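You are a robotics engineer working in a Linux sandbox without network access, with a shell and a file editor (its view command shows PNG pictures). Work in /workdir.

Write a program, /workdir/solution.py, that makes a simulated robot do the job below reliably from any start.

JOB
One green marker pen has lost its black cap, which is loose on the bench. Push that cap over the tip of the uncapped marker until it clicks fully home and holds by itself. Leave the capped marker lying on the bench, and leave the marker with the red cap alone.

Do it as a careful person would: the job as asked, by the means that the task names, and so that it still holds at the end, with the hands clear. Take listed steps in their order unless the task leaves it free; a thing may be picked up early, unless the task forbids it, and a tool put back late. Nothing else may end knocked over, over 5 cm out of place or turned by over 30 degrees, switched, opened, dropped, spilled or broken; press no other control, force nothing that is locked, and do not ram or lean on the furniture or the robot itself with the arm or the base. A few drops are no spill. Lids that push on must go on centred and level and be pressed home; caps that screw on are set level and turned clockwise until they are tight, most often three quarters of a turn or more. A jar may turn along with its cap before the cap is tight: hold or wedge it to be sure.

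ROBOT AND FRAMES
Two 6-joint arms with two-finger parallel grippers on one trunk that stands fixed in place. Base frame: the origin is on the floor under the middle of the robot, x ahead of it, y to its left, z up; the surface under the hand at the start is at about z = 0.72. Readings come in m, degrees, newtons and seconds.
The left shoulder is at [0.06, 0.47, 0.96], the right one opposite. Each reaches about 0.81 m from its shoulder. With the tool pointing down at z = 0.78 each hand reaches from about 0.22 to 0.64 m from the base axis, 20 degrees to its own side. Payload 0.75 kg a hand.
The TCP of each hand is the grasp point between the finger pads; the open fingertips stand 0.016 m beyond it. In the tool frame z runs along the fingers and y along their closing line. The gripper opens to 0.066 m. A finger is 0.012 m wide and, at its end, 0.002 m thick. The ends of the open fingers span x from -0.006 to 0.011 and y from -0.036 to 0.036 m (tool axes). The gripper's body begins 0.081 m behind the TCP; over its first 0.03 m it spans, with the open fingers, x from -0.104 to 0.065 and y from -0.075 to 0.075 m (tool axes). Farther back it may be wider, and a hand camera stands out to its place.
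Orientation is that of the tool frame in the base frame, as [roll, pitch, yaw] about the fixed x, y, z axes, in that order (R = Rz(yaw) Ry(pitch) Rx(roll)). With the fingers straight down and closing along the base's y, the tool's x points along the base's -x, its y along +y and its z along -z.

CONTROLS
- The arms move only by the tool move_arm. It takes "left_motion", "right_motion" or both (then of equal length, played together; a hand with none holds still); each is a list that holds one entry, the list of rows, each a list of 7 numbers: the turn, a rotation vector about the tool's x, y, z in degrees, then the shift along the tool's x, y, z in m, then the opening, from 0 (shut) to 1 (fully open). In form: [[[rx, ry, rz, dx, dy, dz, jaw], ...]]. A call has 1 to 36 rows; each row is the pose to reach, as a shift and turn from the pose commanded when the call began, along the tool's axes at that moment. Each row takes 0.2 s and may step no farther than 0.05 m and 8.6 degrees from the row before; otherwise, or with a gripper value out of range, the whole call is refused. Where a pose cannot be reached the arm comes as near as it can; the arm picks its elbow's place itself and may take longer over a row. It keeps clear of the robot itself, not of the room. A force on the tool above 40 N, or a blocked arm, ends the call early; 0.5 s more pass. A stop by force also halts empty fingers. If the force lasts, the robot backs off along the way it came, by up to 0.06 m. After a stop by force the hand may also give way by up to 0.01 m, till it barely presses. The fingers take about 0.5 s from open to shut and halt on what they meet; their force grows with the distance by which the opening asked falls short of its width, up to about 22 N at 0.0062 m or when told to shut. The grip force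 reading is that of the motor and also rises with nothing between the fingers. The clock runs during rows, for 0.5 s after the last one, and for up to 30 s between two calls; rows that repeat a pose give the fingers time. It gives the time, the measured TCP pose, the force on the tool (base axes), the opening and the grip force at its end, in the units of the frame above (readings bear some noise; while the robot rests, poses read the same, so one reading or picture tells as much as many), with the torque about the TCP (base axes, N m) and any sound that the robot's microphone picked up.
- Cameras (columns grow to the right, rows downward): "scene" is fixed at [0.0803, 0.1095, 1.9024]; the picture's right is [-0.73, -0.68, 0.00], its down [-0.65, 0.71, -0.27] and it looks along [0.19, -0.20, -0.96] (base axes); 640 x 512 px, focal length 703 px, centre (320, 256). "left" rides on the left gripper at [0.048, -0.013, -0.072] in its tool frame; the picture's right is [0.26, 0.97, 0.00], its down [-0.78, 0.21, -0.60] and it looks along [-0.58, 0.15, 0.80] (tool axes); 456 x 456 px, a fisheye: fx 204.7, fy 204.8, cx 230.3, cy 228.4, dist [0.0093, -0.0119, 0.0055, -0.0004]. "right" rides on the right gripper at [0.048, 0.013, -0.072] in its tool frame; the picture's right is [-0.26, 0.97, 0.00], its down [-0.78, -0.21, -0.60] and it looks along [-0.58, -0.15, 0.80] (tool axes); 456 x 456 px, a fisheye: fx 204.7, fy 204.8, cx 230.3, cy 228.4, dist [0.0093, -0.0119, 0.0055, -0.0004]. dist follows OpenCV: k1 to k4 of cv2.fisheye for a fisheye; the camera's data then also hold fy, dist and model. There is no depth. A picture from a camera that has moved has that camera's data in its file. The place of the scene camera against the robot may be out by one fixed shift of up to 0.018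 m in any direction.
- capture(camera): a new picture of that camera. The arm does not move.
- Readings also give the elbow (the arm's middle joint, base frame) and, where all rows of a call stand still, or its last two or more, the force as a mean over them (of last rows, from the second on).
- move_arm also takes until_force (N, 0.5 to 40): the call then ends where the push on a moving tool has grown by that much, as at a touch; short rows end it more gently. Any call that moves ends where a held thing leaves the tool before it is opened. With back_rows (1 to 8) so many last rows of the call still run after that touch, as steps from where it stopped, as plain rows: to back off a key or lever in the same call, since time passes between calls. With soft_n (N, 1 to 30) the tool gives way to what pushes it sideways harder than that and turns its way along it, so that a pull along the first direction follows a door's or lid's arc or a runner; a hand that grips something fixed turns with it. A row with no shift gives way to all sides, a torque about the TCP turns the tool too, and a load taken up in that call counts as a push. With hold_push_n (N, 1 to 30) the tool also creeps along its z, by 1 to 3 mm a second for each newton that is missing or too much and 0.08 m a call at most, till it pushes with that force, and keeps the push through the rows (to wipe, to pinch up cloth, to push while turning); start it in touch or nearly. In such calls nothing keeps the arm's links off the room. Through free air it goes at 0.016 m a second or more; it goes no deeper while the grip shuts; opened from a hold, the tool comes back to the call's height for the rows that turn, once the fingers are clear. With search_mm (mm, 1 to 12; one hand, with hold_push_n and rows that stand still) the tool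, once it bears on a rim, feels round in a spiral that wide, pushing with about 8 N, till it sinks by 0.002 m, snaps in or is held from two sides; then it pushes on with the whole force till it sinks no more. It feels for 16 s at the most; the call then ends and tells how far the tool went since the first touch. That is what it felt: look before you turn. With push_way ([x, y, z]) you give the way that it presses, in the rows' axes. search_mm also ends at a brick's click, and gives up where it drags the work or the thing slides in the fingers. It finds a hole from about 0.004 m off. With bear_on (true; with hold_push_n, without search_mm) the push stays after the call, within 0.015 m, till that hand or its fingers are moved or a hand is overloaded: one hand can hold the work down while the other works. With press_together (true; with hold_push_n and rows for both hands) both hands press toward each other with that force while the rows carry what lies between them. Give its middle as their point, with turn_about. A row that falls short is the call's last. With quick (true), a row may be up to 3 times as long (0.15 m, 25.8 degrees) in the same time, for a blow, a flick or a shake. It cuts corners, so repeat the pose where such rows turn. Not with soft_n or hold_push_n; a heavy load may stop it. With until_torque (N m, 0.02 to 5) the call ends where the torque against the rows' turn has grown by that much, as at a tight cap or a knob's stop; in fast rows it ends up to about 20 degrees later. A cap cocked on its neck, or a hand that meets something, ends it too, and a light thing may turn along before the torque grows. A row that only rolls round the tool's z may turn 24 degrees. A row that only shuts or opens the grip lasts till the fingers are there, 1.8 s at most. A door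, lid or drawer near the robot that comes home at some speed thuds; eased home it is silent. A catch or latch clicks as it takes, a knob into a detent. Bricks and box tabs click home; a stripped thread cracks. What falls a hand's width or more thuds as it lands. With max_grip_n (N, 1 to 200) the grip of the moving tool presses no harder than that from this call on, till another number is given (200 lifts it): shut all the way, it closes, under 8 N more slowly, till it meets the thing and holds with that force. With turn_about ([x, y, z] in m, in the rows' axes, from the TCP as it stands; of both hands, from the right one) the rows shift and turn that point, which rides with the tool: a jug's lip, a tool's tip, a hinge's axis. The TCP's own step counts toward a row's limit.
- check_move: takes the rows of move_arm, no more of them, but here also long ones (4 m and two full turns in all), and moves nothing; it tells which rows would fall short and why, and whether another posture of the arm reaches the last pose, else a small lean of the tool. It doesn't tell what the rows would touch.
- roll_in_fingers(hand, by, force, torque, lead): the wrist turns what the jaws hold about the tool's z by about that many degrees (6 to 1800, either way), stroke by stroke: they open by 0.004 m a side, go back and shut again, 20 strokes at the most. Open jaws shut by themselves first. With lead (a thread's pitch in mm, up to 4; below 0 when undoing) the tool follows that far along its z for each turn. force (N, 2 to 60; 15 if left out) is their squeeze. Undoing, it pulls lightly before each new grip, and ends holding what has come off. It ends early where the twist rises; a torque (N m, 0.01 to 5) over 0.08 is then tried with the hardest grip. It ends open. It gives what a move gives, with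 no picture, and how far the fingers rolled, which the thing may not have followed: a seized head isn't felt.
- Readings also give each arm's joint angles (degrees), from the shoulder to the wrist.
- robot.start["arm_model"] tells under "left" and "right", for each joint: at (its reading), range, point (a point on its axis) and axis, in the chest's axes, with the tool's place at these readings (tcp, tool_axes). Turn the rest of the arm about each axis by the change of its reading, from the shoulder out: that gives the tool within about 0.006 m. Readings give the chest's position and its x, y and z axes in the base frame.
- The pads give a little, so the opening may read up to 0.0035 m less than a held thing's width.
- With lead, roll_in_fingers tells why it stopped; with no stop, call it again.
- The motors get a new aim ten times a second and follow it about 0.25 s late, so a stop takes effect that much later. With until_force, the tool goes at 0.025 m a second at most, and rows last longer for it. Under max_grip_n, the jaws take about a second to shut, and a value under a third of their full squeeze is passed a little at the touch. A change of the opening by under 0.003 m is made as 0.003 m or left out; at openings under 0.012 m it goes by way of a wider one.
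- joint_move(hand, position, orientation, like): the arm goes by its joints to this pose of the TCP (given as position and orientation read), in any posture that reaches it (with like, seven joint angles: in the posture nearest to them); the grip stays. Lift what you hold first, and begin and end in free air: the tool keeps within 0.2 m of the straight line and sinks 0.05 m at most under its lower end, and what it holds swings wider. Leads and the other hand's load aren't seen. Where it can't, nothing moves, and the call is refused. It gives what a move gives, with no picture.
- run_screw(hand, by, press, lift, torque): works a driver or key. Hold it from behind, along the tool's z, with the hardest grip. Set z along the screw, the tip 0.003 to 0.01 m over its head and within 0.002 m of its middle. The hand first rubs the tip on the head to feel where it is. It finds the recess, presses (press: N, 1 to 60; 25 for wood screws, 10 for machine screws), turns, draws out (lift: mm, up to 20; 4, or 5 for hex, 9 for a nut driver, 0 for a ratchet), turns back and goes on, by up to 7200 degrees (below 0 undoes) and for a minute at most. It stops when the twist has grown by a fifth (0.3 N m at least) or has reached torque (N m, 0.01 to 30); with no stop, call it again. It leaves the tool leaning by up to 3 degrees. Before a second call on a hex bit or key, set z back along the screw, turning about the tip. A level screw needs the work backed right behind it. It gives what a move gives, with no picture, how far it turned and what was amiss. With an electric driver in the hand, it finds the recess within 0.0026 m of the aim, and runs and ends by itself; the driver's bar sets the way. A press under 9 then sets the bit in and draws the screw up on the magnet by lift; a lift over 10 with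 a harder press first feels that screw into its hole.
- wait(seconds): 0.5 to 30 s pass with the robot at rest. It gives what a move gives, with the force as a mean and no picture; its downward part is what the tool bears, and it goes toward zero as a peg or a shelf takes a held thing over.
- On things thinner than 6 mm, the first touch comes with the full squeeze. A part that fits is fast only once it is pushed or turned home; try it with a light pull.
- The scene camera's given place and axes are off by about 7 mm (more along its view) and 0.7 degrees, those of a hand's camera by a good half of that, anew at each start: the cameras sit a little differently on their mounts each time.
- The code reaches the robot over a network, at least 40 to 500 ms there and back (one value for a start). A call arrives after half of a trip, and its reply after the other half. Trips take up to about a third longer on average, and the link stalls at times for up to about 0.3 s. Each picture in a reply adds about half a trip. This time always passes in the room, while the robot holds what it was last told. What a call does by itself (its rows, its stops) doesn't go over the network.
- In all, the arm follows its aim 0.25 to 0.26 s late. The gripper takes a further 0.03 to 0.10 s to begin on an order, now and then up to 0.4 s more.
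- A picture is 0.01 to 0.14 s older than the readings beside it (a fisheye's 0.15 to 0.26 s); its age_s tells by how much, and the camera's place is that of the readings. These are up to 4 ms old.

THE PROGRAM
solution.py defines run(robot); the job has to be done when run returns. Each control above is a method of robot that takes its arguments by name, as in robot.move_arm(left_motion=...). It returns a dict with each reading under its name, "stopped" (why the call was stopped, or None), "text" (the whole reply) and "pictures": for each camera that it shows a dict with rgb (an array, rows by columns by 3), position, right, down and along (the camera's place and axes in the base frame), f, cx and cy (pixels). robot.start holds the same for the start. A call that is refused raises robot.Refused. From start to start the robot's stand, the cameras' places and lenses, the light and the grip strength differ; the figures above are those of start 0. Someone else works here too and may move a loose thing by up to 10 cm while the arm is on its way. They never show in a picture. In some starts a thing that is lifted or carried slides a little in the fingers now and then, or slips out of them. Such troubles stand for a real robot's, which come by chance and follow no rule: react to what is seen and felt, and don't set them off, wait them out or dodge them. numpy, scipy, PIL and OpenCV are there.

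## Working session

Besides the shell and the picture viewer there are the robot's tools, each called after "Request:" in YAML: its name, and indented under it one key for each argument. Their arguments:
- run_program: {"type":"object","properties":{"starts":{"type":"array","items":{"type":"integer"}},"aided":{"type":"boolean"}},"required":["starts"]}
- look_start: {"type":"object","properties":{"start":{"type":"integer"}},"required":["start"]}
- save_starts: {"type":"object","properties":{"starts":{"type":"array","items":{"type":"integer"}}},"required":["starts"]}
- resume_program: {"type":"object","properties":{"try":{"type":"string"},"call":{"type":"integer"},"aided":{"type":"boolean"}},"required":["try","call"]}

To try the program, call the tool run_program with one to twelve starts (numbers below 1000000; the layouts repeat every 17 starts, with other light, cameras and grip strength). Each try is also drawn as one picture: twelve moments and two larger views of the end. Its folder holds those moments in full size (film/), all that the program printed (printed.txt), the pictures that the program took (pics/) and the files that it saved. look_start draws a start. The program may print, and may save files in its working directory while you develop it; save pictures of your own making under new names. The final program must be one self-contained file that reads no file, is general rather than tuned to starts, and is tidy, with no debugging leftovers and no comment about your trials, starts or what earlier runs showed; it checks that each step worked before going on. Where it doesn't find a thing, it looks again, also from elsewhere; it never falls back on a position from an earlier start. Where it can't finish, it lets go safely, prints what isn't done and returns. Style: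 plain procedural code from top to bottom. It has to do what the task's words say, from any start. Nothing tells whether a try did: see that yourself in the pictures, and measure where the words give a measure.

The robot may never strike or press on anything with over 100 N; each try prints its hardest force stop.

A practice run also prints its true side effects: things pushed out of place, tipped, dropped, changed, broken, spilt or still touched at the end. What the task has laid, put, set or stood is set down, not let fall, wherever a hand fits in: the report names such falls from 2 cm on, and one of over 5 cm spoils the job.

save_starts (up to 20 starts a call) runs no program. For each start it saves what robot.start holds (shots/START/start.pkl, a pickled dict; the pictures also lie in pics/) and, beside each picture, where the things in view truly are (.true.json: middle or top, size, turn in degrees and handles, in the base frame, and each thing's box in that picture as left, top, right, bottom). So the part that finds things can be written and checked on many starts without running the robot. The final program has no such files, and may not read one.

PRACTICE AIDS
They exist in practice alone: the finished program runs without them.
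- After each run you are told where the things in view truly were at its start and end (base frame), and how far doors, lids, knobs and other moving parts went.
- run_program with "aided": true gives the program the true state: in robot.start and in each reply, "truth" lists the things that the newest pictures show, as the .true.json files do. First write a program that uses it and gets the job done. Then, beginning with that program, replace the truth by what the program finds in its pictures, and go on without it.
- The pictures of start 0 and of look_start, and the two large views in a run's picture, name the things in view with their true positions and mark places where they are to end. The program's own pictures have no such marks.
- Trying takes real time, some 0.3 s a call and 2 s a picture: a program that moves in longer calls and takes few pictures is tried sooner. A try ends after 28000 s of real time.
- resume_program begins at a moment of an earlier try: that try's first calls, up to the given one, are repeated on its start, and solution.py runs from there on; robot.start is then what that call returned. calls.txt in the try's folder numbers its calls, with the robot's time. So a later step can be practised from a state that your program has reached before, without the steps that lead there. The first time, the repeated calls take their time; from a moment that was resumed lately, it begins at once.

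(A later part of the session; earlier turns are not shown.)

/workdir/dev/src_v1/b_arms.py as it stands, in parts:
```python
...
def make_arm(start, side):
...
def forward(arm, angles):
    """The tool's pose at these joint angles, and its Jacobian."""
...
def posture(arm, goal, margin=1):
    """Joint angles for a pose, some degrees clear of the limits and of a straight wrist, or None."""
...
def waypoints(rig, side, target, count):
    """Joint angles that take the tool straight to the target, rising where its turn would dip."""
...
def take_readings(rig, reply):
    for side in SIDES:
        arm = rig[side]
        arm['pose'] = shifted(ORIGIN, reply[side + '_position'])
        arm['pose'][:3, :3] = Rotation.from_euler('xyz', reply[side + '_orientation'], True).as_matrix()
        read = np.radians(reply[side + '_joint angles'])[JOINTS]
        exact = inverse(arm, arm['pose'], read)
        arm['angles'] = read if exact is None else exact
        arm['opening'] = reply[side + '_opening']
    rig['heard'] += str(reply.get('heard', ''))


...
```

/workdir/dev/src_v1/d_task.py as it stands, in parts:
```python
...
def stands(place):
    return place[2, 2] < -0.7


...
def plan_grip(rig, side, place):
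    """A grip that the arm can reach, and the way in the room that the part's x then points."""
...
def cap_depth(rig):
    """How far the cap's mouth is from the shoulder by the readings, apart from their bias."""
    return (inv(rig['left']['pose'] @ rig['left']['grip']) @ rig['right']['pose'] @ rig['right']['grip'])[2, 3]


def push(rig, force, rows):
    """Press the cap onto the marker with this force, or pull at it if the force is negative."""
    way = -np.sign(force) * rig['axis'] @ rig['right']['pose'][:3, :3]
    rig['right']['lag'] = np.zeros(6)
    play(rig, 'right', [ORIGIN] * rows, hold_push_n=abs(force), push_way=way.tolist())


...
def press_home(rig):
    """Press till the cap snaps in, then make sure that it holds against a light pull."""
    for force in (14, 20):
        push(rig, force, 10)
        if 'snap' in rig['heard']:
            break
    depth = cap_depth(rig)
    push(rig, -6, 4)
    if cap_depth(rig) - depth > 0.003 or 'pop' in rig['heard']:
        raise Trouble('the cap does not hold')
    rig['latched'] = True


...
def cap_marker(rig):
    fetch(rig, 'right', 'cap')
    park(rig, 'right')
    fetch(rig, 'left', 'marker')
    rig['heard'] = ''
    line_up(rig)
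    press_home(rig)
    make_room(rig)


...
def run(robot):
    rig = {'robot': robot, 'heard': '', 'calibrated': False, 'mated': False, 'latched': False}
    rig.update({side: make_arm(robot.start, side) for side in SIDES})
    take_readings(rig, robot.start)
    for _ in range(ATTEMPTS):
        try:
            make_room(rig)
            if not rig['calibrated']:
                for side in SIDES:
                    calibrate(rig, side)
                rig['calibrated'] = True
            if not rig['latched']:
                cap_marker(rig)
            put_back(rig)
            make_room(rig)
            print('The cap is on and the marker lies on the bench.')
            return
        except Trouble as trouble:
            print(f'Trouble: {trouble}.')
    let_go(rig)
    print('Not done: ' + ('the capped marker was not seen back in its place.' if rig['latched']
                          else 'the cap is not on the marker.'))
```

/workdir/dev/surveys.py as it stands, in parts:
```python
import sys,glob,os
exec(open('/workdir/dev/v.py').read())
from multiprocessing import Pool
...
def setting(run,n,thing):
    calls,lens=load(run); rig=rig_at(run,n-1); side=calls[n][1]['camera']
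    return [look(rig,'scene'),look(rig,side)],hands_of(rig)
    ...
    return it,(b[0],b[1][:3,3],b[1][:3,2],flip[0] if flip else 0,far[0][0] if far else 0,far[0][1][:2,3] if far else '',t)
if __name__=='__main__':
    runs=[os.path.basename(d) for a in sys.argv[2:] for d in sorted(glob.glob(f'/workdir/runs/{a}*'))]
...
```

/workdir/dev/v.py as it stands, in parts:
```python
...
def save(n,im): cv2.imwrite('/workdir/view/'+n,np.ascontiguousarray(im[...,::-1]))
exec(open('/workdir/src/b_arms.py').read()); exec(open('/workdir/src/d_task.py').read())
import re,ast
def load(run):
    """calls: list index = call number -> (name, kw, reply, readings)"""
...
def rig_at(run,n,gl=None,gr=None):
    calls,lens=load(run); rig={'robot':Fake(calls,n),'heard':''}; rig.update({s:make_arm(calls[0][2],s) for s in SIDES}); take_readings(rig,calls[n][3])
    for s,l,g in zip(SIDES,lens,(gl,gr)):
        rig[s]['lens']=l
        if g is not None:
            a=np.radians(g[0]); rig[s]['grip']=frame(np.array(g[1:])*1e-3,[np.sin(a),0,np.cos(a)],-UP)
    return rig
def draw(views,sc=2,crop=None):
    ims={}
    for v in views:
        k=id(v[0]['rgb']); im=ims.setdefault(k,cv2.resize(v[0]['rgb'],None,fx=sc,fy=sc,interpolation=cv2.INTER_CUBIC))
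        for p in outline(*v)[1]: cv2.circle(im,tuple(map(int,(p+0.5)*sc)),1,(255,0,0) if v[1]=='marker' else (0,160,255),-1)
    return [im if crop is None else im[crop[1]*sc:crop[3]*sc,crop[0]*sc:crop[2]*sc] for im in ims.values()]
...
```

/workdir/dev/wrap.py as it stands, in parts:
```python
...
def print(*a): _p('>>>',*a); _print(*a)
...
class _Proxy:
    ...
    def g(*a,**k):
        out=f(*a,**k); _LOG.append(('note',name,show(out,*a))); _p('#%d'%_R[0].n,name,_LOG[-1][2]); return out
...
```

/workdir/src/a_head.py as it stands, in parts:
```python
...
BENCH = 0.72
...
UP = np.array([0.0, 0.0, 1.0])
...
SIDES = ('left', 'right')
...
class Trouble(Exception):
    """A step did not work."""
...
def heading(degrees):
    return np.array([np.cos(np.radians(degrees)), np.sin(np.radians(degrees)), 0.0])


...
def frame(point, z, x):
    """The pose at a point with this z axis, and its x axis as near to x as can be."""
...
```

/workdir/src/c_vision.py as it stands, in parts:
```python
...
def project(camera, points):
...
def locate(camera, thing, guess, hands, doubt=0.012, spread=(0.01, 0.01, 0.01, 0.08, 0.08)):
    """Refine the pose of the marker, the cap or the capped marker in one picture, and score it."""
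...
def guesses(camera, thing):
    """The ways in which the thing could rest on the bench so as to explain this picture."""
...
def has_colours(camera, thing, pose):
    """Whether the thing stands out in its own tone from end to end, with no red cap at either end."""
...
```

```bash
cd /workdir && python - <<'E'
p='src/b_arms.py'; s=open(p).read()
s=s.replace("""    rig['heard'] += str(reply.get('heard', ''))
""","""    heard = str(reply.get('heard'))
    if rig['mated'] and ('snap' in heard or 'pop' in heard):
        rig['latched'] = 'pop' not in heard
""")
open(p,'w').write(s)
p='src/d_task.py'; s=open(p).read()
s=s.replace("""        if 'snap' in rig['heard']:
            break
    depth = cap_depth(rig)
    push(rig, -6, 4)
    if cap_depth(rig) - depth > 0.003 or 'pop' in rig['heard']:
        raise Trouble('the cap does not hold')
    rig['latched'] = True
""","""        if rig['latched']:
            break
    else:
        raise Trouble('the cap does not click')
    depth = cap_depth(rig)
    push(rig, -6, 4)
    if not rig['latched'] or cap_depth(rig) - depth > 0.003:
        rig['latched'] = False
        raise Trouble('the cap does not hold')
""")
s=s.replace("    rig['heard'] = ''\n","").replace("'heard': '', ","")
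open(p,'w').write(s)
p='dev/v.py'; s=open(p).read(); s=s.replace("'heard':''","'mated':False"); open(p,'w').write(s)
E
cat > dev/mkinject.py <<'E'
"""mkinject.py start:scenario ... -> dev/inject.py (practice only: opens a jaw for a moment to mimic a slip)"""
import sys,pickle
plan={}
for a in sys.argv[1:]:
    n,sc=a.split(':'); st=pickle.load(open(f'/workdir/shots/{n}/start.pkl','rb')); plan[round(st['left_position'][0],3),round(st['right_position'][1],3)]=sc
open('/workdir/dev/inject.py','w').write('''
# ---- dev fault injection
import inspect as _in
_PLAN=%r
_SC={'cappark':('park','right',1,0.6,'right'),'caplift':('park','right',1,0.1,'right'),'capline':('line_up','right',1,0.5,'right'),
 'capnear':('bring_cap','right',2,0.9,'right'),'capon':('bring_cap','right',-1,0.5,'right'),
 'mcarry':('line_up','left',1,0.5,'left'),'mlift':('line_up','left',1,0.15,'left'),'mend':('line_up','left',1,0.95,'left'),'mnear':('bring_cap','right',2,0.9,'left'),
 'ccarry':('lay','left',1,0.5,'left'),'cstart':('lay','left',1,0.1,'left')}
_CNT=[0]; _reach=reach
def reach(rig,side,goal,*a,**k):
    st=rig['robot'].start; key=min(_PLAN,key=lambda q:abs(q[0]-st['left_position'][0])+abs(q[1]-st['right_position'][1]))
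    fn,sd,nth,share,hand=_SC[_PLAN[key]]
    fr=_in.stack()[1]
    if fr.function==fn and side==sd and _CNT[0]<99:
        _CNT[0]+=1
        if _CNT[0]==nth or (nth<0 and fr.frame.f_locals.get('gap')==0.007):
            _CNT[0]=100
            path=waypoints(rig,side,posture(rig[side],goal),40)
            _reach(rig,side,forward(rig[side],path[int(share*39)])[0],tries=1)
            rows=[[0]*6+[0.5]]*4+[[0]*7]*4
            take_readings(rig,rig['robot'].move_arm(**{hand+'_motion':[rows]}))
            print('INJECTED',_PLAN[key],rig[hand]['opening'])
    return _reach(rig,side,goal,*a,**k)
'''%plan)
E
python dev/mkinject.py 0:cappark 1:caplift 2:capline 3:mcarry 4:mend 5:ccarry 6:capnear 7:cstart && dev/build.sh dev/wrap.py dev/inject.py && cat > /tmp/map.py <<'E'
exec(open('/workdir/dev/v.py').read())
calls,_=load('016_start104'); rig={'mated':False}; rig.update({s:make_arm(calls[0][2],s) for s in SIDES}); take_readings(rig,calls[3][3])
def code(side,place):
    try: g,top=plan_grip(rig,side,place)
    except Trouble: return '.'
    a=np.degrees(np.arctan2(g[0,2],g[2,2]))
    return str(int(round((np.degrees(np.arctan2(top[1],top[0]))%360)/45))) if stands(place) else ('r' if a<0 else '8' if a>80 else 'f')
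print('standing cap; x=0.26..0.46')
for y in np.arange(0.1,-0.31,-0.05): print('%5.2f'%y,' '.join(code('right',frame([x,y,BENCH],-UP,heading(0))) for x in np.arange(0.26,0.47,0.04)))
for side,ys in (('right',np.arange(0.1,-0.31,-0.05)),('left',np.arange(0.3,-0.11,-0.05))):
    print(side,'headings 0,30..330; x=0.28,0.34,0.40,0.46')
    for y in ys: print('%5.2f'%y,'  '.join(''.join(code(side,frame(np.array([x,y,BENCH+0.01])+0.03*heading(h),heading(h),UP)) for h in range(0,360,30)) for x in (0.28,0.34,0.40,0.46)))
E
python /tmp/map.py
```

```text
standing cap; x=0.26..0.46
 0.10 6 6 6 6 . .
 0.05 6 6 6 6 6 5
 0.00 6 6 6 6 6 6
-0.05 6 6 6 6 6 6
-0.10 6 6 6 6 6 6
-0.15 6 6 6 6 6 6
-0.20 6 6 6 6 6 6
-0.25 6 6 6 6 6 6
-0.30 6 6 6 6 6 6
right headings 0,30..330; x=0.28,0.34,0.40,0.46
 0.10 .ffff..rrrr.  .f.f...r.r..  ............  ............
 0.05 ffffffrrrrrr  ff.ff.rr.rr.  .f.f...r.r..  ..f....rr...
 0.00 ff.ffffr.rrf  ff.fffrr.rrf  fffff.rrrrr.  ffff..rrrr..
-0.05 ffrfffff.fff  ff.ffffr.rff  ffffffrrrrrf  fffffrrrrrrf
-0.10 ffrfffffffff  ffrfffffffff  ff.fffrrrrff  fffffrrrrrrf
-0.15 ffrfffffffff  frrfffffffff  frrfffffffff  f.ffffrrrrff
-0.20 ffrfffffffff  frrfffffffff  frffffffffff  f.fffff.rfff
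-0.25 frrfffffffff  frffffffffff  frffffffffff  frffffffffff
-0.30 frffffffffff  frffffffffff  frffffffffff  frffffffffff
left headings 0,30..330; x=0.28,0.34,0.40,0.46
 0.30 fffffffffffr  fffffffffffr  fffffffffffr  fffffffffffr
 0.25 ffffffffff88  ffffffffff8r  fffffffffffr  fffffffffffr
 0.20 ffffffffff88  ffffffffff88  fffffffffffr  fffffffffffr
 0.15 ffffffffffrf  ffffffffff8f  ffffffffffff  ffff88ffffff
 0.10 ffffffffffrf  ffffffffffff  ffff88ffffff  fff8888fffff
 0.05 ffffffffffrf  ffff88ffff.f  fff8888fffff  ffrrrrrrffff
 0.00 fff888ffff.f  ff88.88fff.f  f8rr.rr.ff.f  f..rrrr..fff
-0.05 f8rr.rrfffff  f.rr.rr.ff.f  ...r.r...f.f  ............
-0.10 ..rrrr..ffff  ...r.....f..  ............  ............
```

Request:
run_program:
  starts: [0,1,2,3,4,5,6,7]
  aided: true

```text
start 0: the program ran to its end; ended at 179 s after 110 calls; force stops 0; side effects: none; picture: runs/019_start0/film.png
truly, at the start (base frame, m): black-ink marker pen middle [0.359, 0.061, 0.73], turned -53.0 degrees; marker cap middle [0.35, -0.18, 0.744], turned -90.0 degrees; red-ink marker pen middle [0.535, -0.352, 0.73], turned 168.0 degrees; contents card middle [0.56, -0.25, 0.72], turned -104.0 degrees; marker cap middle [0.587, -0.363, 0.731], turned 168.0 degrees; ink pad middle [0.525, -0.11, 0.726], turned -90.0 degrees; rubber stamp middle [0.515, 0.0, 0.759], turned -82.0 degrees; contents card middle [0.505, 0.13, 0.72], turned -86.0 degrees; ink pad lid middle [0.597, -0.11, 0.732], turned to 170.0 degrees (shut 0.0, open 175.0); polythene sleeve middle [0.56, -0.5, 0.72], its own corners [[0.461, -0.435, 0.72], [0.469, -0.575, 0.72], [0.659, -0.565, 0.72], [0.651, -0.425, 0.72]], 100% lying open; postal scale tare button middle [0.696, -0.178,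 0.739], slid to -0.0 (shut 0.0, open 0.002); second bench drawer middle [0.416, -0.37, 0.589], slid to 0.0 (shut 0.0, open 0.32); label roll middle [0.63, 0.2, 0.771], turned -90.0 degrees; first bench drawer middle [0.416, 0.067, 0.589], slid to 0.0 (shut 0.0, open 0.32); print button middle [0.738, 0.075, 0.808], slid to -0.0 (shut 0.0, open 0.003); printer switch middle [0.74, 0.168, 0.809], turned to -10.0 degrees (shut -10.0, open 10.0)
truly, at the end (base frame, m): black-ink marker pen middle [0.363, 0.062, 0.731], turned -103.0 degrees; marker cap middle [0.371, 0.114, 0.731], turned 172.0 degrees; contents card middle [0.505, 0.13, 0.72], turned -86.0 degrees; red-ink marker pen middle [0.535, -0.352, 0.73], turned 168.0 degrees; contents card middle [0.56, -0.25, 0.72], turned -104.0 degrees; ink pad middle [0.525, -0.11, 0.726], turned -90.0 degrees; marker cap middle [0.587, -0.363, 0.731], turned 168.0 degrees; label roll middle [0.63, 0.2, 0.771], turned -90.0 degrees; ink pad lid middle [0.597, -0.11, 0.732], turned to 170.0 degrees (shut 0.0, open 175.0); rubber stamp middle [0.515, 0.0, 0.759], turned -82.0 degrees; second bench drawer middle [0.416, -0.37, 0.589], slid to 0.0 (shut 0.0, open 0.32); first bench drawer middle [0.416, 0.067, 0.589], slid to 0.0 (shut 0.0, open 0.32); polythene sleeve middle [0.56, -0.5, 0.72], its own corners [[0.461, -0.435, 0.72], [0.469, -0.575, 0.72], [0.659, -0.565, 0.72], [0.651, -0.425, 0.72]], 100% lying open; postal scale tare button middle [0.696, -0.178, 0.739], slid to -0.0 (shut 0.0, open 0.002); printer switch middle [0.74, 0.168, 0.809], turned to -10.0 degrees (shut -10.0, open 10.0)
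truly, parts that move: ink pad lid turns from 0 (shut) to 175 (open) degrees: 170 at the start, 170 to 170 on the way, 170 at the end; postal scale tare button slides from 0 (shut) to 2 (open) mm: -0 at the start, -0 to -0 on the way, -0 at the end; second bench drawer slides from 0 (shut) to 320 (open) mm: 0 at the start, 0 to 0 on the way, 0 at the end; first bench drawer slides from 0 (shut) to 320 (open) mm: 0 at the start, 0 to 0 on the way, 0 at the end; print button slides from 0 (shut) to 3 (open) mm: -0 at the start, -0 to -0 on the way, -0 at the end; printer switch turns from -10 (shut) to 10 (open) degrees: -10 at the start, -10 to -10 on the way, -10 at the end
INJECTED cappark 0.0
Trouble: the cap slipped out.
The cap is on and the marker lies on the bench.

start 1: the program ran to its end; ended at 183 s after 92 calls; force stops 0; side effects: none; picture: runs/019_start1/film.png
truly, at the start (base frame, m): black-ink marker pen middle [0.359, 0.161, 0.73], turned -53.0 degrees; marker cap middle [0.35, -0.08, 0.744], turned -90.0 degrees; rubber stamp middle [0.515, 0.1, 0.759], turned -82.0 degrees; contents card middle [0.505, 0.23, 0.72], turned -86.0 degrees; ink pad middle [0.525, -0.01, 0.726], turned -90.0 degrees; contents card middle [0.56, -0.15, 0.72], turned -104.0 degrees; red-ink marker pen middle [0.535, -0.252, 0.73], turned 168.0 degrees; ink pad lid middle [0.597, -0.01, 0.732], turned to 170.0 degrees (shut 0.0, open 175.0); marker cap middle [0.587, -0.263, 0.731], turned 168.0 degrees; label roll middle [0.63, 0.3, 0.771], turned -90.0 degrees; first bench drawer middle [0.416, 0.167, 0.589], slid to 0.0 (shut 0.0, open 0.32); print button middle [0.738, 0.175, 0.808], slid to -0.0 (shut 0.0, open 0.003); second bench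 drawer middle [0.416, -0.27, 0.589], slid to 0.0 (shut 0.0, open 0.32); printer switch middle [0.74, 0.268, 0.809], turned to -10.0 degrees (shut -10.0, open 10.0); polythene sleeve middle [0.56, -0.4, 0.72], its own corners [[0.461, -0.335, 0.72], [0.469, -0.475, 0.72], [0.658, -0.465, 0.72], [0.651, -0.325, 0.72]], 100% lying open
truly, at the end (base frame, m): black-ink marker pen middle [0.361, 0.158, 0.73], turned -97.0 degrees; marker cap middle [0.369, 0.21, 0.731], turned -8.0 degrees; contents card middle [0.505, 0.23, 0.72], turned -86.0 degrees; red-ink marker pen middle [0.535, -0.252, 0.73], turned 168.0 degrees; rubber stamp middle [0.515, 0.1, 0.759], turned -82.0 degrees; contents card middle [0.56, -0.15, 0.72], turned -104.0 degrees; marker cap middle [0.587, -0.263, 0.731], turned 168.0 degrees; second bench drawer middle [0.416, -0.27, 0.589], slid to 0.0 (shut 0.0, open 0.32); first bench drawer middle [0.416, 0.167, 0.589], slid to 0.0 (shut 0.0, open 0.32); label roll middle [0.63, 0.3, 0.771], turned -90.0 degrees; polythene sleeve middle [0.56, -0.4, 0.72], its own corners [[0.461, -0.335, 0.72], [0.469, -0.475, 0.72], [0.658, -0.465, 0.72], [0.651, -0.325, 0.72]], 100% lying open; ink pad middle [0.525, -0.01, 0.726], turned -90.0 degrees; ink pad lid middle [0.597, -0.01, 0.732], turned to 170.0 degrees (shut 0.0, open 175.0); sponge middle [0.51, -0.56, 0.736]
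truly, parts that move: ink pad lid turns from 0 (shut) to 175 (open) degrees: 170 at the start, 170 to 170 on the way, 170 at the end; first bench drawer slides from 0 (shut) to 320 (open) mm: 0 at the start, 0 to 0 on the way, 0 at the end; print button slides from 0 (shut) to 3 (open) mm: -0 at the start, -0 to -0 on the way, -0 at the end; second bench drawer slides from 0 (shut) to 320 (open) mm: 0 at the start, 0 to 0 on the way, 0 at the end; printer switch turns from -10 (shut) to 10 (open) degrees: -10 at the start, -10 to -10 on the way, -10 at the end; postal scale tare button slides from 0 (shut) to 2 (open) mm: -0 at the start, -0 to -0 on the way, -0 at the end
INJECTED caplift 0.0
Trouble: the cap slipped out.
The cap is on and the marker lies on the bench.

start 2: the program ran to its end; ended at 549 s after 222 calls; force stops 0; side effects: marker/cap tipped; picture: runs/019_start2/film.png
truly, at the start (base frame, m): black-ink marker pen middle [0.359, 0.111, 0.73], turned -53.0 degrees; marker cap middle [0.35, -0.13, 0.744], turned -90.0 degrees; ink pad middle [0.525, -0.06, 0.726], turned -90.0 degrees; contents card middle [0.56, -0.2, 0.72], turned -104.0 degrees; red-ink marker pen middle [0.535, -0.302, 0.73], turned 168.0 degrees; ink pad lid middle [0.597, -0.06, 0.732], turned to 170.0 degrees (shut 0.0, open 175.0); rubber stamp middle [0.515, 0.05, 0.759], turned -82.0 degrees; marker cap middle [0.587, -0.313, 0.731], turned 168.0 degrees; contents card middle [0.505, 0.18, 0.72], turned -86.0 degrees; postal scale tare button middle [0.696, -0.128, 0.739], slid to -0.0 (shut 0.0, open 0.002); second bench drawer middle [0.416, -0.32, 0.589], slid to 0.0 (shut 0.0, open 0.32); polythene sleeve middle [0.56, -0.45, 0.72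], its own corners [[0.461, -0.385, 0.72], [0.469, -0.525, 0.72], [0.658, -0.515, 0.72], [0.651, -0.375, 0.72]], 100% lying open; label roll middle [0.63, 0.25, 0.771], turned -90.0 degrees; first bench drawer middle [0.416, 0.117, 0.589], slid to 0.0 (shut 0.0, open 0.32)
truly, at the end (base frame, m): black-ink marker pen middle [0.357, 0.112, 0.73], turned -98.0 degrees; marker cap middle [0.436, -0.165, 0.73], turned 69.0 degrees; contents card middle [0.505, 0.18, 0.72], turned -86.0 degrees; red-ink marker pen middle [0.535, -0.302, 0.73], turned 168.0 degrees; contents card middle [0.56, -0.2, 0.72], turned -104.0 degrees; rubber stamp middle [0.515, 0.05, 0.759], turned -82.0 degrees; ink pad middle [0.525, -0.06, 0.726], turned -90.0 degrees; marker cap middle [0.587, -0.313, 0.731], turned 168.0 degrees; second bench drawer middle [0.416, -0.32, 0.589], slid to 0.0 (shut 0.0, open 0.32); first bench drawer middle [0.416, 0.117, 0.589], slid to 0.0 (shut 0.0, open 0.32); polythene sleeve middle [0.56, -0.45, 0.72], its own corners [[0.461, -0.385, 0.72], [0.469, -0.525, 0.72], [0.658, -0.515, 0.72], [0.651, -0.375, 0.72]], 100% lying open; ink pad lid middle [0.597, -0.06, 0.732], turned to 170.0 degrees (shut 0.0, open 175.0); postal scale tare button middle [0.696, -0.128, 0.739], slid to -0.0 (shut 0.0, open 0.002); print button middle [0.738, 0.125, 0.808], slid to -0.0 (shut 0.0, open 0.003); sponge middle [0.51, -0.61, 0.736]
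truly, parts that move: ink pad lid turns from 0 (shut) to 175 (open) degrees: 170 at the start, 170 to 170 on the way, 170 at the end; postal scale tare button slides from 0 (shut) to 2 (open) mm: -0 at the start, -0 to -0 on the way, -0 at the end; second bench drawer slides from 0 (shut) to 320 (open) mm: 0 at the start, 0 to 0 on the way, 0 at the end; first bench drawer slides from 0 (shut) to 320 (open) mm: 0 at the start, 0 to 0 on the way, 0 at the end; printer switch turns from -10 (shut) to 10 (open) degrees: -10 at the start, -10 to -10 on the way, -10 at the end; print button slides from 0 (shut) to 3 (open) mm: -0 at the start, -0 to -0 on the way, -0 at the end
INJECTED capline 0.0
Trouble: the cap slipped out.
Trouble: the cap lies out of reach.
Trouble: the cap is not where it seemed to be.
Trouble: the cap is not where it seemed to be.
Trouble: the cap is not where it seemed to be.
Trouble: the cap is not where it seemed to be.
Trouble: the cap is no longer under the hand.
Trouble: the cap lies out of reach.
Trouble: the cap is not where it seemed to be.
Trouble: the cap is not where it seemed to be.
Not done: the cap is not on the marker.

start 3: the program ran to its end; ended at 141 s after 95 calls; force stops 0; side effects: none; picture: runs/019_start3/film.png
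truly, at the start (base frame, m): black-ink marker pen middle [0.359, 0.061, 0.73], turned -53.0 degrees; marker cap middle [0.35, -0.18, 0.744], turned -90.0 degrees; rubber stamp middle [0.515, 0.0, 0.759], turned -82.0 degrees; contents card middle [0.505, 0.13, 0.72], turned -86.0 degrees; ink pad middle [0.525, -0.11, 0.726], turned -90.0 degrees; contents card middle [0.56, -0.25, 0.72], turned -104.0 degrees; red-ink marker pen middle [0.535, -0.352, 0.73], turned 168.0 degrees; ink pad lid middle [0.597, -0.11, 0.732], turned to 170.0 degrees (shut 0.0, open 175.0); label roll middle [0.63, 0.2, 0.771], turned -90.0 degrees; marker cap middle [0.587, -0.363, 0.731], turned 168.0 degrees; print button middle [0.738, 0.075, 0.808], slid to -0.0 (shut 0.0, open 0.003); first bench drawer middle [0.416, 0.067, 0.589], slid to 0.0 (shut 0.0, open 0.32); printer switch middle [0.74, 0.168, 0.809], turned to -10.0 degrees (shut -10.0, open 10.0); polythene sleeve middle [0.56, -0.5, 0.72], its own corners [[0.461, -0.435, 0.72], [0.469, -0.575, 0.72], [0.658, -0.565, 0.72], [0.651, -0.425, 0.72]], 100% lying open; label printer middle [0.819, 0.12, 0.762], turned -90.0 degrees
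truly, at the end (base frame, m): black-ink marker pen middle [0.363, 0.059, 0.73], turned 172.0 degrees; marker cap middle [0.37, 0.112, 0.731], turned -8.0 degrees; contents card middle [0.505, 0.13, 0.72], turned -86.0 degrees; red-ink marker pen middle [0.535, -0.352, 0.73], turned 168.0 degrees; contents card middle [0.56, -0.25, 0.72], turned -104.0 degrees; ink pad middle [0.525, -0.11, 0.726], turned -90.0 degrees; label roll middle [0.63, 0.2, 0.771], turned -90.0 degrees; marker cap middle [0.587, -0.363, 0.731], turned 168.0 degrees; rubber stamp middle [0.515, 0.0, 0.759], turned -82.0 degrees; ink pad lid middle [0.597, -0.11, 0.732], turned to 170.0 degrees (shut 0.0, open 175.0); first bench drawer middle [0.416, 0.067, 0.589], slid to 0.0 (shut 0.0, open 0.32); polythene sleeve middle [0.56, -0.5, 0.72], its own corners [[0.461, -0.435, 0.72], [0.469, -0.575, 0.72], [0.658, -0.565, 0.72], [0.651, -0.425, 0.72]], 100% lying open; printer switch middle [0.74, 0.168, 0.809], turned to -10.0 degrees (shut -10.0, open 10.0)
truly, parts that move: ink pad lid turns from 0 (shut) to 175 (open) degrees: 170 at the start, 170 to 170 on the way, 170 at the end; print button slides from 0 (shut) to 3 (open) mm: -0 at the start, -0 to -0 on the way, -0 at the end; first bench drawer slides from 0 (shut) to 320 (open) mm: 0 at the start, 0 to 0 on the way, 0 at the end; printer switch turns from -10 (shut) to 10 (open) degrees: -10 at the start, -10 to -10 on the way, -10 at the end; postal scale tare button slides from 0 (shut) to 2 (open) mm: -0 at the start, -0 to -0 on the way, -0 at the end
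INJECTED mcarry 0.0
Trouble: the marker slipped out.
The cap is on and the marker lies on the bench.

start 4: the program ran to its end; ended at 165 s after 108 calls; force stops 0; side effects: none; picture: runs/019_start4/film.png
truly, at the start (base frame, m): black-ink marker pen middle [0.359, 0.161, 0.73], turned -53.0 degrees; marker cap middle [0.35, -0.08, 0.744], turned -90.0 degrees; red-ink marker pen middle [0.535, -0.252, 0.73], turned 168.0 degrees; contents card middle [0.56, -0.15, 0.72], turned -104.0 degrees; ink pad middle [0.525, -0.01, 0.726], turned -90.0 degrees; rubber stamp middle [0.515, 0.1, 0.759], turned -82.0 degrees; marker cap middle [0.587, -0.263, 0.731], turned 168.0 degrees; contents card middle [0.505, 0.23, 0.72], turned -86.0 degrees; ink pad lid middle [0.597, -0.01, 0.732], turned to 170.0 degrees (shut 0.0, open 175.0); label roll middle [0.63, 0.3, 0.771], turned -90.0 degrees; polythene sleeve middle [0.56, -0.4, 0.72], its own corners [[0.461, -0.335, 0.72], [0.469, -0.475, 0.72], [0.658, -0.465, 0.72], [0.651, -0.325, 0.72]], 100% lying open; second bench drawer middle [0.416, -0.27, 0.589], slid to 0.0 (shut 0.0, open 0.32); print button middle [0.738, 0.175, 0.808], slid to -0.0 (shut 0.0, open 0.003); printer switch middle [0.74, 0.268, 0.809], turned to -10.0 degrees (shut -10.0, open 10.0); first bench drawer middle [0.416, 0.167, 0.589], slid to 0.0 (shut 0.0, open 0.32)
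truly, at the end (base frame, m): black-ink marker pen middle [0.363, 0.161, 0.731], turned 81.0 degrees; marker cap middle [0.371, 0.213, 0.732], turned -8.0 degrees; contents card middle [0.505, 0.23, 0.72], turned -86.0 degrees; red-ink marker pen middle [0.535, -0.252, 0.73], turned 168.0 degrees; rubber stamp middle [0.515, 0.1, 0.759], turned -82.0 degrees; contents card middle [0.56, -0.15, 0.72], turned -104.0 degrees; marker cap middle [0.587, -0.263, 0.731], turned 168.0 degrees; second bench drawer middle [0.416, -0.27, 0.589], slid to 0.0 (shut 0.0, open 0.32); label roll middle [0.63, 0.3, 0.771], turned -90.0 degrees; first bench drawer middle [0.416, 0.167, 0.589], slid to 0.0 (shut 0.0, open 0.32); polythene sleeve middle [0.56, -0.4, 0.72], its own corners [[0.461, -0.335, 0.72], [0.469, -0.475, 0.72], [0.658, -0.465, 0.72], [0.651, -0.325, 0.72]], 100% lying open; ink pad middle [0.525, -0.01, 0.726], turned -90.0 degrees; ink pad lid middle [0.597, -0.01, 0.732], turned to 170.0 degrees (shut 0.0, open 175.0); sponge middle [0.51, -0.56, 0.736]; print button middle [0.738, 0.175, 0.808], slid to -0.0 (shut 0.0, open 0.003)
truly, parts that move: ink pad lid turns from 0 (shut) to 175 (open) degrees: 170 at the start, 170 to 170 on the way, 170 at the end; second bench drawer slides from 0 (shut) to 320 (open) mm: 0 at the start, 0 to 0 on the way, 0 at the end; print button slides from 0 (shut) to 3 (open) mm: -0 at the start, -0 to -0 on the way, -0 at the end; printer switch turns from -10 (shut) to 10 (open) degrees: -10 at the start, -10 to -10 on the way, -10 at the end; first bench drawer slides from 0 (shut) to 320 (open) mm: 0 at the start, 0 to 0 on the way, 0 at the end; postal scale tare button slides from 0 (shut) to 2 (open) mm: -0 at the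 start, -0 to -0 on the way, -0 at the end
INJECTED mend 0.0
Trouble: the marker slipped out.
The cap is on and the marker lies on the bench.

start 5: the program ran to its end; ended at 193 s after 104 calls; force stops 0; side effects: none; picture: runs/019_start5/film.png
truly, at the start (base frame, m): black-ink marker pen middle [0.359, 0.111, 0.73], turned -53.0 degrees; marker cap middle [0.35, -0.13, 0.744], turned -90.0 degrees; ink pad middle [0.525, -0.06, 0.726], turned -90.0 degrees; rubber stamp middle [0.515, 0.05, 0.759], turned -82.0 degrees; contents card middle [0.56, -0.2, 0.72], turned -104.0 degrees; red-ink marker pen middle [0.535, -0.302, 0.73], turned 168.0 degrees; contents card middle [0.505, 0.18, 0.72], turned -86.0 degrees; ink pad lid middle [0.597, -0.06, 0.732], turned to 170.0 degrees (shut 0.0, open 175.0); marker cap middle [0.587, -0.313, 0.731], turned 168.0 degrees; label roll middle [0.63, 0.25, 0.771], turned -90.0 degrees; first bench drawer middle [0.416, 0.117, 0.589], slid to 0.0 (shut 0.0, open 0.32); second bench drawer middle [0.416, -0.32, 0.589], slid to 0.0 (shut 0.0, open 0.32); polythene sleeve middle [0.56, -0.45, 0.72], its own corners [[0.461, -0.385, 0.72], [0.469, -0.525, 0.72], [0.658, -0.515, 0.72], [0.651, -0.375, 0.72]], 100% lying open; print button middle [0.738, 0.125, 0.808], slid to -0.0 (shut 0.0, open 0.003)
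truly, at the end (base frame, m): black-ink marker pen middle [0.36, 0.11, 0.73], turned 173.0 degrees; marker cap middle [0.366, 0.163, 0.73], turned -90.0 degrees; contents card middle [0.505, 0.18, 0.72], turned -86.0 degrees; red-ink marker pen middle [0.535, -0.302, 0.73], turned 168.0 degrees; contents card middle [0.56, -0.2, 0.72], turned -104.0 degrees; rubber stamp middle [0.515, 0.05, 0.759], turned -82.0 degrees; ink pad middle [0.525, -0.06, 0.726], turned -90.0 degrees; marker cap middle [0.587, -0.313, 0.731], turned 168.0 degrees; label roll middle [0.63, 0.25, 0.771], turned -90.0 degrees; second bench drawer middle [0.416, -0.32, 0.589], slid to 0.0 (shut 0.0, open 0.32); first bench drawer middle [0.416, 0.117, 0.589], slid to 0.0 (shut 0.0, open 0.32); polythene sleeve middle [0.56, -0.45, 0.72], its own corners [[0.461, -0.385, 0.72], [0.469, -0.525, 0.72], [0.658, -0.515, 0.72], [0.651, -0.375, 0.72]], 100% lying open; ink pad lid middle [0.597, -0.06, 0.732], turned to 170.0 degrees (shut 0.0, open 175.0); printer switch middle [0.74, 0.218, 0.809], turned to -10.0 degrees (shut -10.0, open 10.0); sponge middle [0.51, -0.61, 0.736]
truly, parts that move: ink pad lid turns from 0 (shut) to 175 (open) degrees: 170 at the start, 170 to 170 on the way, 170 at the end; first bench drawer slides from 0 (shut) to 320 (open) mm: 0 at the start, 0 to 0 on the way, 0 at the end; second bench drawer slides from 0 (shut) to 320 (open) mm: 0 at the start, 0 to 0 on the way, 0 at the end; print button slides from 0 (shut) to 3 (open) mm: -0 at the start, -0 to -0 on the way, -0 at the end; printer switch turns from -10 (shut) to 10 (open) degrees: -10 at the start, -10 to -10 on the way, -10 at the end; postal scale tare button slides from 0 (shut) to 2 (open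) mm: -0 at the start, -0 to -0 on the way, -0 at the end
INJECTED ccarry 0.0
Trouble: the marker slipped out.
The cap is on and the marker lies on the bench.

start 6: the program ran to its end; ended at 181 s after 122 calls; force stops 0; side effects: none; picture: runs/019_start6/film.png
truly, at the start (base frame, m): black-ink marker pen middle [0.359, 0.061, 0.73], turned -53.0 degrees; contents card middle [0.505, 0.13, 0.72], turned -86.0 degrees; rubber stamp middle [0.515, 0.0, 0.759], turned -82.0 degrees; marker cap middle [0.35, -0.18, 0.744], turned -90.0 degrees; label roll middle [0.63, 0.2, 0.771], turned -90.0 degrees; red-ink marker pen middle [0.535, -0.352, 0.73], turned 168.0 degrees; ink pad middle [0.525, -0.11, 0.726], turned -90.0 degrees; contents card middle [0.56, -0.25, 0.72], turned -104.0 degrees; first bench drawer middle [0.416, 0.067, 0.589], slid to 0.0 (shut 0.0, open 0.32); print button middle [0.738, 0.075, 0.808], slid to -0.0 (shut 0.0, open 0.003); ink pad lid middle [0.597, -0.11, 0.732], turned to 170.0 degrees (shut 0.0, open 175.0); marker cap middle [0.587, -0.363, 0.731], turned 168.0 degrees; printer switch middle [0.74, 0.168, 0.809], turned to -10.0 degrees (shut -10.0, open 10.0); postal scale tare button middle [0.696, -0.178, 0.739], slid to -0.0 (shut 0.0, open 0.002); polythene sleeve middle [0.56, -0.5, 0.72], its own corners [[0.461, -0.435, 0.72], [0.469, -0.575, 0.72], [0.659, -0.565, 0.72], [0.651, -0.425, 0.72]], 100% lying open; label printer middle [0.818, 0.12, 0.762], turned -90.0 degrees
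truly, at the end (base frame, m): black-ink marker pen middle [0.36, 0.062, 0.731], turned -177.0 degrees; marker cap middle [0.368, 0.114, 0.731], turned 172.0 degrees; contents card middle [0.505, 0.13, 0.72], turned -86.0 degrees; red-ink marker pen middle [0.535, -0.352, 0.73], turned 168.0 degrees; contents card middle [0.56, -0.25, 0.72], turned -104.0 degrees; ink pad middle [0.525, -0.11, 0.726], turned -90.0 degrees; label roll middle [0.63, 0.2, 0.771], turned -90.0 degrees; marker cap middle [0.587, -0.363, 0.731], turned 168.0 degrees; rubber stamp middle [0.515, 0.0, 0.759], turned -82.0 degrees; ink pad lid middle [0.597, -0.11, 0.732], turned to 170.0 degrees (shut 0.0, open 175.0); second bench drawer middle [0.416, -0.37, 0.589], slid to 0.0 (shut 0.0, open 0.32); first bench drawer middle [0.416, 0.067, 0.589], slid to 0.0 (shut 0.0, open 0.32); polythene sleeve middle [0.56, -0.5, 0.72], its own corners [[0.461, -0.435, 0.72], [0.469, -0.575, 0.72], [0.659, -0.565, 0.72], [0.651, -0.425, 0.72]], 100% lying open; postal scale tare button middle [0.696, -0.178, 0.739], slid to -0.0 (shut 0.0, open 0.002); print button middle [0.738, 0.075, 0.808], slid to -0.0 (shut 0.0, open 0.003)
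truly, parts that move: first bench drawer slides from 0 (shut) to 320 (open) mm: 0 at the start, 0 to 0 on the way, 0 at the end; print button slides from 0 (shut) to 3 (open) mm: -0 at the start, -0 to -0 on the way, -0 at the end; ink pad lid turns from 0 (shut) to 175 (open) degrees: 170 at the start, 170 to 170 on the way, 170 at the end; printer switch turns from -10 (shut) to 10 (open) degrees: -10 at the start, -10 to -10 on the way, -10 at the end; postal scale tare button slides from 0 (shut) to 2 (open) mm: -0 at the start, -0 to -0 on the way, -0 at the end; second bench drawer slides from 0 (shut) to 320 (open) mm: 0 at the start, 0 to 0 on the way, 0 at the end
INJECTED capnear 0.0
Trouble: the cap slipped out.
The cap is on and the marker lies on the bench.

start 7: the program ran to its end; ended at 171 s after 102 calls; force stops 0; side effects: none; picture: runs/019_start7/film.png
truly, at the start (base frame, m): black-ink marker pen middle [0.359, 0.161, 0.73], turned -53.0 degrees; marker cap middle [0.35, -0.08, 0.744], turned -90.0 degrees; rubber stamp middle [0.515, 0.1, 0.759], turned -82.0 degrees; ink pad middle [0.525, -0.01, 0.726], turned -90.0 degrees; contents card middle [0.56, -0.15, 0.72], turned -104.0 degrees; red-ink marker pen middle [0.535, -0.252, 0.73], turned 168.0 degrees; contents card middle [0.505, 0.23, 0.72], turned -86.0 degrees; ink pad lid middle [0.597, -0.01, 0.732], turned to 170.0 degrees (shut 0.0, open 175.0); marker cap middle [0.587, -0.263, 0.731], turned 168.0 degrees; label roll middle [0.63, 0.3, 0.771], turned -90.0 degrees; postal scale tare button middle [0.696, -0.078, 0.739], slid to -0.0 (shut 0.0, open 0.002); print button middle [0.738, 0.175, 0.808], slid to -0.0 (shut 0.0, open 0.003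); polythene sleeve middle [0.56, -0.4, 0.72], its own corners [[0.461, -0.335, 0.72], [0.469, -0.475, 0.72], [0.658, -0.465, 0.72], [0.651, -0.325, 0.72]], 100% lying open; printer switch middle [0.74, 0.268, 0.809], turned to -10.0 degrees (shut -10.0, open 10.0)
truly, at the end (base frame, m): black-ink marker pen middle [0.356, 0.157, 0.73], turned -13.0 degrees; marker cap middle [0.364, 0.209, 0.73], turned -9.0 degrees; contents card middle [0.505, 0.23, 0.72], turned -86.0 degrees; red-ink marker pen middle [0.535, -0.252, 0.73], turned 168.0 degrees; rubber stamp middle [0.515, 0.1, 0.759], turned -82.0 degrees; contents card middle [0.56, -0.15, 0.72], turned -104.0 degrees; marker cap middle [0.587, -0.263, 0.731], turned 168.0 degrees; label roll middle [0.63, 0.3, 0.771], turned -90.0 degrees; polythene sleeve middle [0.56, -0.4, 0.72], its own corners [[0.461, -0.335, 0.72], [0.469, -0.475, 0.72], [0.658, -0.465, 0.72], [0.651, -0.325, 0.72]], 100% lying open; ink pad middle [0.525, -0.01, 0.726], turned -90.0 degrees; ink pad lid middle [0.597, -0.01, 0.732], turned to 170.0 degrees (shut 0.0, open 175.0); sponge middle [0.51, -0.56, 0.736]; printer switch middle [0.74, 0.268, 0.809], turned to -10.0 degrees (shut -10.0, open 10.0); print button middle [0.738, 0.175, 0.808], slid to -0.0 (shut 0.0, open 0.003); postal scale tare button middle [0.696, -0.078, 0.739], slid to -0.0 (shut 0.0, open 0.002)
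truly, parts that move: ink pad lid turns from 0 (shut) to 175 (open) degrees: 170 at the start, 170 to 170 on the way, 170 at the end; postal scale tare button slides from 0 (shut) to 2 (open) mm: -0 at the start, -0 to -0 on the way, -0 at the end; print button slides from 0 (shut) to 3 (open) mm: -0 at the start, -0 to -0 on the way, -0 at the end; printer switch turns from -10 (shut) to 10 (open) degrees: -10 at the start, -10 to -10 on the way, -10 at the end
INJECTED cstart 0.0
Trouble: the marker slipped out.
The cap is on and the marker lies on the bench.
```

```bash
cd /workdir && sed -n '/INJECTED/,$p' runs/019_start2/trace.txt | cut -c1-190 | head -50; for s in 0 1 6; do echo == $s; sed -n '/INJECTED/,/take/p' runs/019_start$s/trace.txt | cut -c1-190; done
```

```text
 65.0 >>> INJECTED capline 0.0
 66.4 >>> Trouble: the cap slipped out.
 75.1 #45    truth b[0.313, 0.218, 0.772] t75 m[0.436, -0.165, 0.73] t90
 75.1 #46 survey cap [(0.91, [0.438, -0.172, 0.728], [-0.1, -0.1, -1.0])]
 82.3 #48    truth b[0.312, 0.218, 0.772] t75 m[0.436, -0.165, 0.73] t90
 82.3 #49 survey cap [(2.03, [0.458, -0.171, 0.73], [0.9, -0.3, 0.0]), (1.24, [0.414, -0.153, 0.723], [-0.9, 0.3, -0.1])]
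 89.3 #51    truth b[0.312, 0.218, 0.773] t75 m[0.436, -0.165, 0.73] t90
 89.3 #52 survey cap [(1.07, [0.344, 0.049, 0.727], [0.7, -0.7, -0.1])]
 89.3 >>> Trouble: the cap lies out of reach.
100.5 #55    truth b[0.311, 0.222, 0.763] t76 m[0.436, -0.165, 0.73] t90
100.5 #56 survey cap [(0.88, [0.438, -0.172, 0.728], [-0.1, -0.1, -1.0])]
107.7 #58    truth b[0.313, 0.222, 0.763] t76 m[0.436, -0.165, 0.73] t90
107.7 #59 survey cap [(2.2, [0.458, -0.172, 0.731], [0.9, -0.3, 0.0]), (1.26, [0.414, -0.155, 0.727], [-0.9, 0.3, -0.0])]
115.8 #61    truth b[0.314, 0.222, 0.762] t76 m[0.436, -0.165, 0.73] t90
115.8 #62 survey cap []
127.3 #64    truth b[0.314, 0.223, 0.761] t76 m[0.436, -0.165, 0.73] t90
127.3 #65 survey cap [(0.9, [0.438, -0.173, 0.728], [-0.1, -0.1, -1.0])]
135.4 #68 survey cap [(2.09, [0.458, -0.171, 0.73], [0.9, -0.3, -0.0]), (0.94, [0.439, -0.173, 0.726], [-0.1, -0.1, -1.0])]
142.7 #71 survey cap []
153.1 #73    truth b[0.313, 0.223, 0.76] t76 m[0.436, -0.165, 0.73] t90
153.1 #74 survey cap [(0.91, [0.438, -0.173, 0.728], [-0.1, -0.1, -1.0])]
153.1 >>> Trouble: the cap is not where it seemed to be.
157.1 #76    truth b[0.312, 0.219, 0.773] t75 m[0.436, -0.165, 0.73] t90
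157.1 #77 survey cap [(0.9, [0.438, -0.172, 0.728], [-0.1, -0.1, -1.0])]
164.7 #79    truth b[0.31, 0.219, 0.774] t75 m[0.436, -0.165, 0.73] t90
164.7 #80 survey cap [(1.88, [0.458, -0.171, 0.731], [0.9, -0.4, 0.0]), (0.93, [0.438, -0.173, 0.727], [-0.1, -0.1, -1.0])]
171.9 #82    truth b[0.31, 0.219, 0.775] t75 m[0.436, -0.165, 0.73] t90
171.9 #83 survey cap [(0.6, [0.521, -0.259, 0.719], [0.1, 0.1, -1.0])]
179.1 #86 survey cap [(0.84, [0.438, -0.173, 0.727], [-0.1, -0.1, -1.0])]
183.7 #88    truth b[0.31, 0.219, 0.776] t75 m[0.436, -0.165, 0.73] t90
183.7 #89 survey cap [(1.17, [0.469, -0.183, 0.742], [0.9, -0.4, -0.1]), (1.01, [0.439, -0.173, 0.726], [-0.1, -0.1, -1.0])]
183.7 >>> Trouble: the cap is not where it seemed to be.
191.8 #92    truth b[0.312, 0.225, 0.763] t77 m[0.436, -0.165, 0.73] t90
191.8 #93 survey cap [(0.89, [0.438, -0.173, 0.727], [-0.1, -0.1, -1.0])]
199.0 #95    truth b[0.314, 0.225, 0.763] t76 m[0.436, -0.165, 0.73] t90
199.0 #96 survey cap [(1.99, [0.458, -0.17, 0.73], [0.9, -0.3, 0.0]), (0.92, [0.439, -0.173, 0.727], [-0.1, -0.1, -1.0])]
206.1 #98    truth b[0.315, 0.225, 0.762] t76 m[0.436, -0.165, 0.73] t90
206.1 #99    truth b[0.315, 0.225, 0.762] t77 m[0.436, -0.165, 0.73] t90
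206.1 #99 survey cap []
216.4 #101    truth b[0.315, 0.225, 0.761] t77 m[0.436, -0.165, 0.73] t90
216.4 #102 survey cap [(0.86, [0.438, -0.172, 0.728], [-0.1, -0.1, -1.0])]
223.8 #105 survey cap [(2.2, [0.458, -0.171, 0.73], [0.9, -0.3, 0.0]), (0.93, [0.439, -0.173, 0.726], [-0.1, -0.1, -1.0])]
230.9 #107    truth b[0.314, 0.226, 0.761] t77 m[0.436, -0.165, 0.73] t90
230.9 #108 survey cap [(0.59, [0.539, -0.282, 0.726], [0.6, -0.8, 0.0])]
230.9 >>> Trouble: the cap is not where it seemed to be.
242.1 #111    truth b[0.311, 0.22, 0.772] t75 m[0.436, -0.165, 0.73] t90
242.1 #112    truth b[0.31, 0.22, 0.772] t75 m[0.436, -0.165, 0.73] t90
242.1 #112 survey cap [(0.9, [0.438, -0.173, 0.728], [-0.1, -0.1, -1.0])]
249.6 #114    truth b[0.309, 0.22, 0.773] t75 m[0.436, -0.165, 0.73] t90
249.6 #115 survey cap [(2.05, [0.458, -0.17, 0.73], [0.9, -0.3, 0.0]), (0.96, [0.439, -0.173, 0.726], [-0.1, -0.1, -1.0])]
== 0
 31.5 >>> INJECTED cappark 0.0
 34.3 >>> Trouble: the cap slipped out.
 41.9 #26    truth b[0.359, 0.061, 0.73] t90 m[0.311, -0.179, 0.731] t90
 41.9 #27 survey cap [(1.86, [0.326, -0.184, 0.734], [0.7, -0.8, -0.0]), (1.59, [0.297, -0.146, 0.727], [-0.6, 0.8, -0.0])]
 51.0 #30 survey cap [(1.34, [0.3, -0.171, 0.72], [0.1, -0.2, -1.0]), (1.24, [0.286, -0.154, 0.726], [-0.6, 0.8, -0.0])]
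 57.2 #33 survey cap [(1.5, [0.325, -0.188, 0.733], [0.6, -0.8, -0.0]), (0.78, [0.249, -0.207, 0.72], [0.2, 0.0, -1.0])]
 63.0 #36 survey cap [(1.33, [0.318, -0.192, 0.742], [0.7, -0.8, -0.0]), (1.27, [0.304, -0.175, 0.721], [-0.1, 0.2, -1.0])]
 71.9 #44    truth b[0.359, 0.061, 0.73] t90 m[0.312, -0.178, 0.733] t90
 71.9 #44 check_grip cap ang 59 at [24.6, 0.9, 20.9] 0.60
 73.7 #45 take right [0.317, -0.191, 0.735] [0.653, -0.749, -0.11]
== 1
 34.6 >>> INJECTED caplift 0.0
 40.2 >>> Trouble: the cap slipped out.
 48.5 #25    truth b[0.359, 0.161, 0.73] t90 m[0.339, -0.092, 0.744] t0
 48.5 #26 survey cap [(2.4, [0.338, -0.112, 0.723], [0.1, -0.0, -1.0])]
 57.3 #29 survey cap [(2.41, [0.34, -0.101, 0.716], [0.1, -0.0, -1.0]), (1.58, [0.342, -0.073, 0.729], [0.1, 1.0, -0.2])]
 71.3 #37    truth b[0.359, 0.161, 0.73] t90 m[0.341, -0.093, 0.744] t0
 71.3 #37 check_grip cap ang 28 at [10.6, -0.7, 35.9] 0.87
 74.1 #38 take right [0.337, -0.098, 0.715] [0.049, -0.055, -0.997]
== 6
 64.9 >>> INJECTED capnear 0.0
 65.6 >>> Trouble: the cap slipped out.
 76.9 #52    truth b[0.318, 0.218, 0.774] t72 m[0.366, -0.028, 0.731] t90
 76.9 #53 survey cap [(1.65, [0.362, 0.008, 0.751], [-0.2, 1.0, 0.0]), (1.42, [0.374, -0.033, 0.748], [0.3, -1.0, -0.0])]
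 83.2 #55    truth b[0.318, 0.219, 0.775] t72 m[0.366, -0.028, 0.731] t90
 83.2 #56 survey cap []
 89.7 #58    truth b[0.317, 0.219, 0.776] t72 m[0.366, -0.028, 0.731] t90
 89.7 #59 survey cap [(1.71, [0.362, 0.007, 0.751], [-0.2, 1.0, 0.0]), (1.48, [0.374, -0.034, 0.748], [0.3, -1.0, -0.0])]
100.0 #62    truth b[0.317, 0.219, 0.777] t72 m[0.366, -0.028, 0.731] t90
101.6 #64    truth b[0.318, 0.219, 0.777] t72 m[0.366, -0.028, 0.731] t90
105.4 #70    truth b[0.318, 0.219, 0.777] t72 m[0.366, -0.029, 0.731] t90
105.4 #70 check_grip cap ang 63 at [19.8, -0.5, 23.3] 0.64
107.0 #71 take right [0.364, -0.004, 0.735] [-0.231, 0.972, 0.037]
```

```bash
cd /workdir && cat > /tmp/c6.py <<'E'
exec(open('dev/surveys.py').read().split("if __name__")[0])
T={'019_start0':([0.311,-0.179,0.731],-50),'019_start2':([0.436,-0.165,0.73],-21),'019_start6':([0.366,-0.028,0.731],103)}
I=[]
for run,n in (('019_start2',46),('019_start2',49),('019_start2',52),('019_start0',27),('019_start0',30),('019_start0',36),('019_start6',53),('019_start6',56)):
    cams,H=setting(run,n,'cap'); m,h=T[run]; m=np.array(m)
    G=[p for c in cams for p in guesses(c,'cap')]
    print(run,n,[ (np.round(g[:2,3]-0.024*g[:2,2]-m[:2],3).tolist(),int(np.degrees(np.arctan2(g[1,2],g[0,2])))) for g in G[::3] if np.linalg.norm(g[:2,3]-m[:2])<0.08])
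    for c in cams:
        g=frame(m+0.024*heading(h),heading(h),UP)
        f=locate(c,'cap',frame(m-0.024*heading(h),-heading(h),UP),H,0.025)[1]
        pose,s=locate(c,'cap',g,H,0.025)
        im=draw(LAST['after'],3)[0]; p=(project(c,m)*3).astype(int)
        im=cv2.copyMakeBorder(im,200,200,200,200,0)[p[1]+50:p[1]+350,p[0]+50:p[0]+350].copy()
        cv2.putText(im,'%s %d %.2f f%.2f %s'%(run[9:],n,s,f,has_colours(c,'cap',pose)),(2,14),0,0.55,(255,255,0),1); I.append(im)
save('c6.png',np.vstack([np.hstack(I[i:i+4]) for i in range(0,len(I),4)]))
E
python /tmp/c6.py
```

```text
019_start2 46 [([-0.002, -0.004], -170), ([0.042, 0.042], -100)]
019_start2 49 [([0.066, 0.056], -120), ([-0.003, 0.001], -20), ([0.051, 0.053], -50)]
019_start2 52 []
019_start0 27 [([-0.011, 0.009], -40), ([-0.002, 0.013], -60)]
019_start0 30 [([0.023, -0.041], -180), ([-0.01, 0.011], -50)]
019_start0 36 [([0.021, -0.047], -180), ([-0.01, 0.011], -50)]
019_start6 53 [([0.003, 0.03], -80)]
019_start6 56 []
```

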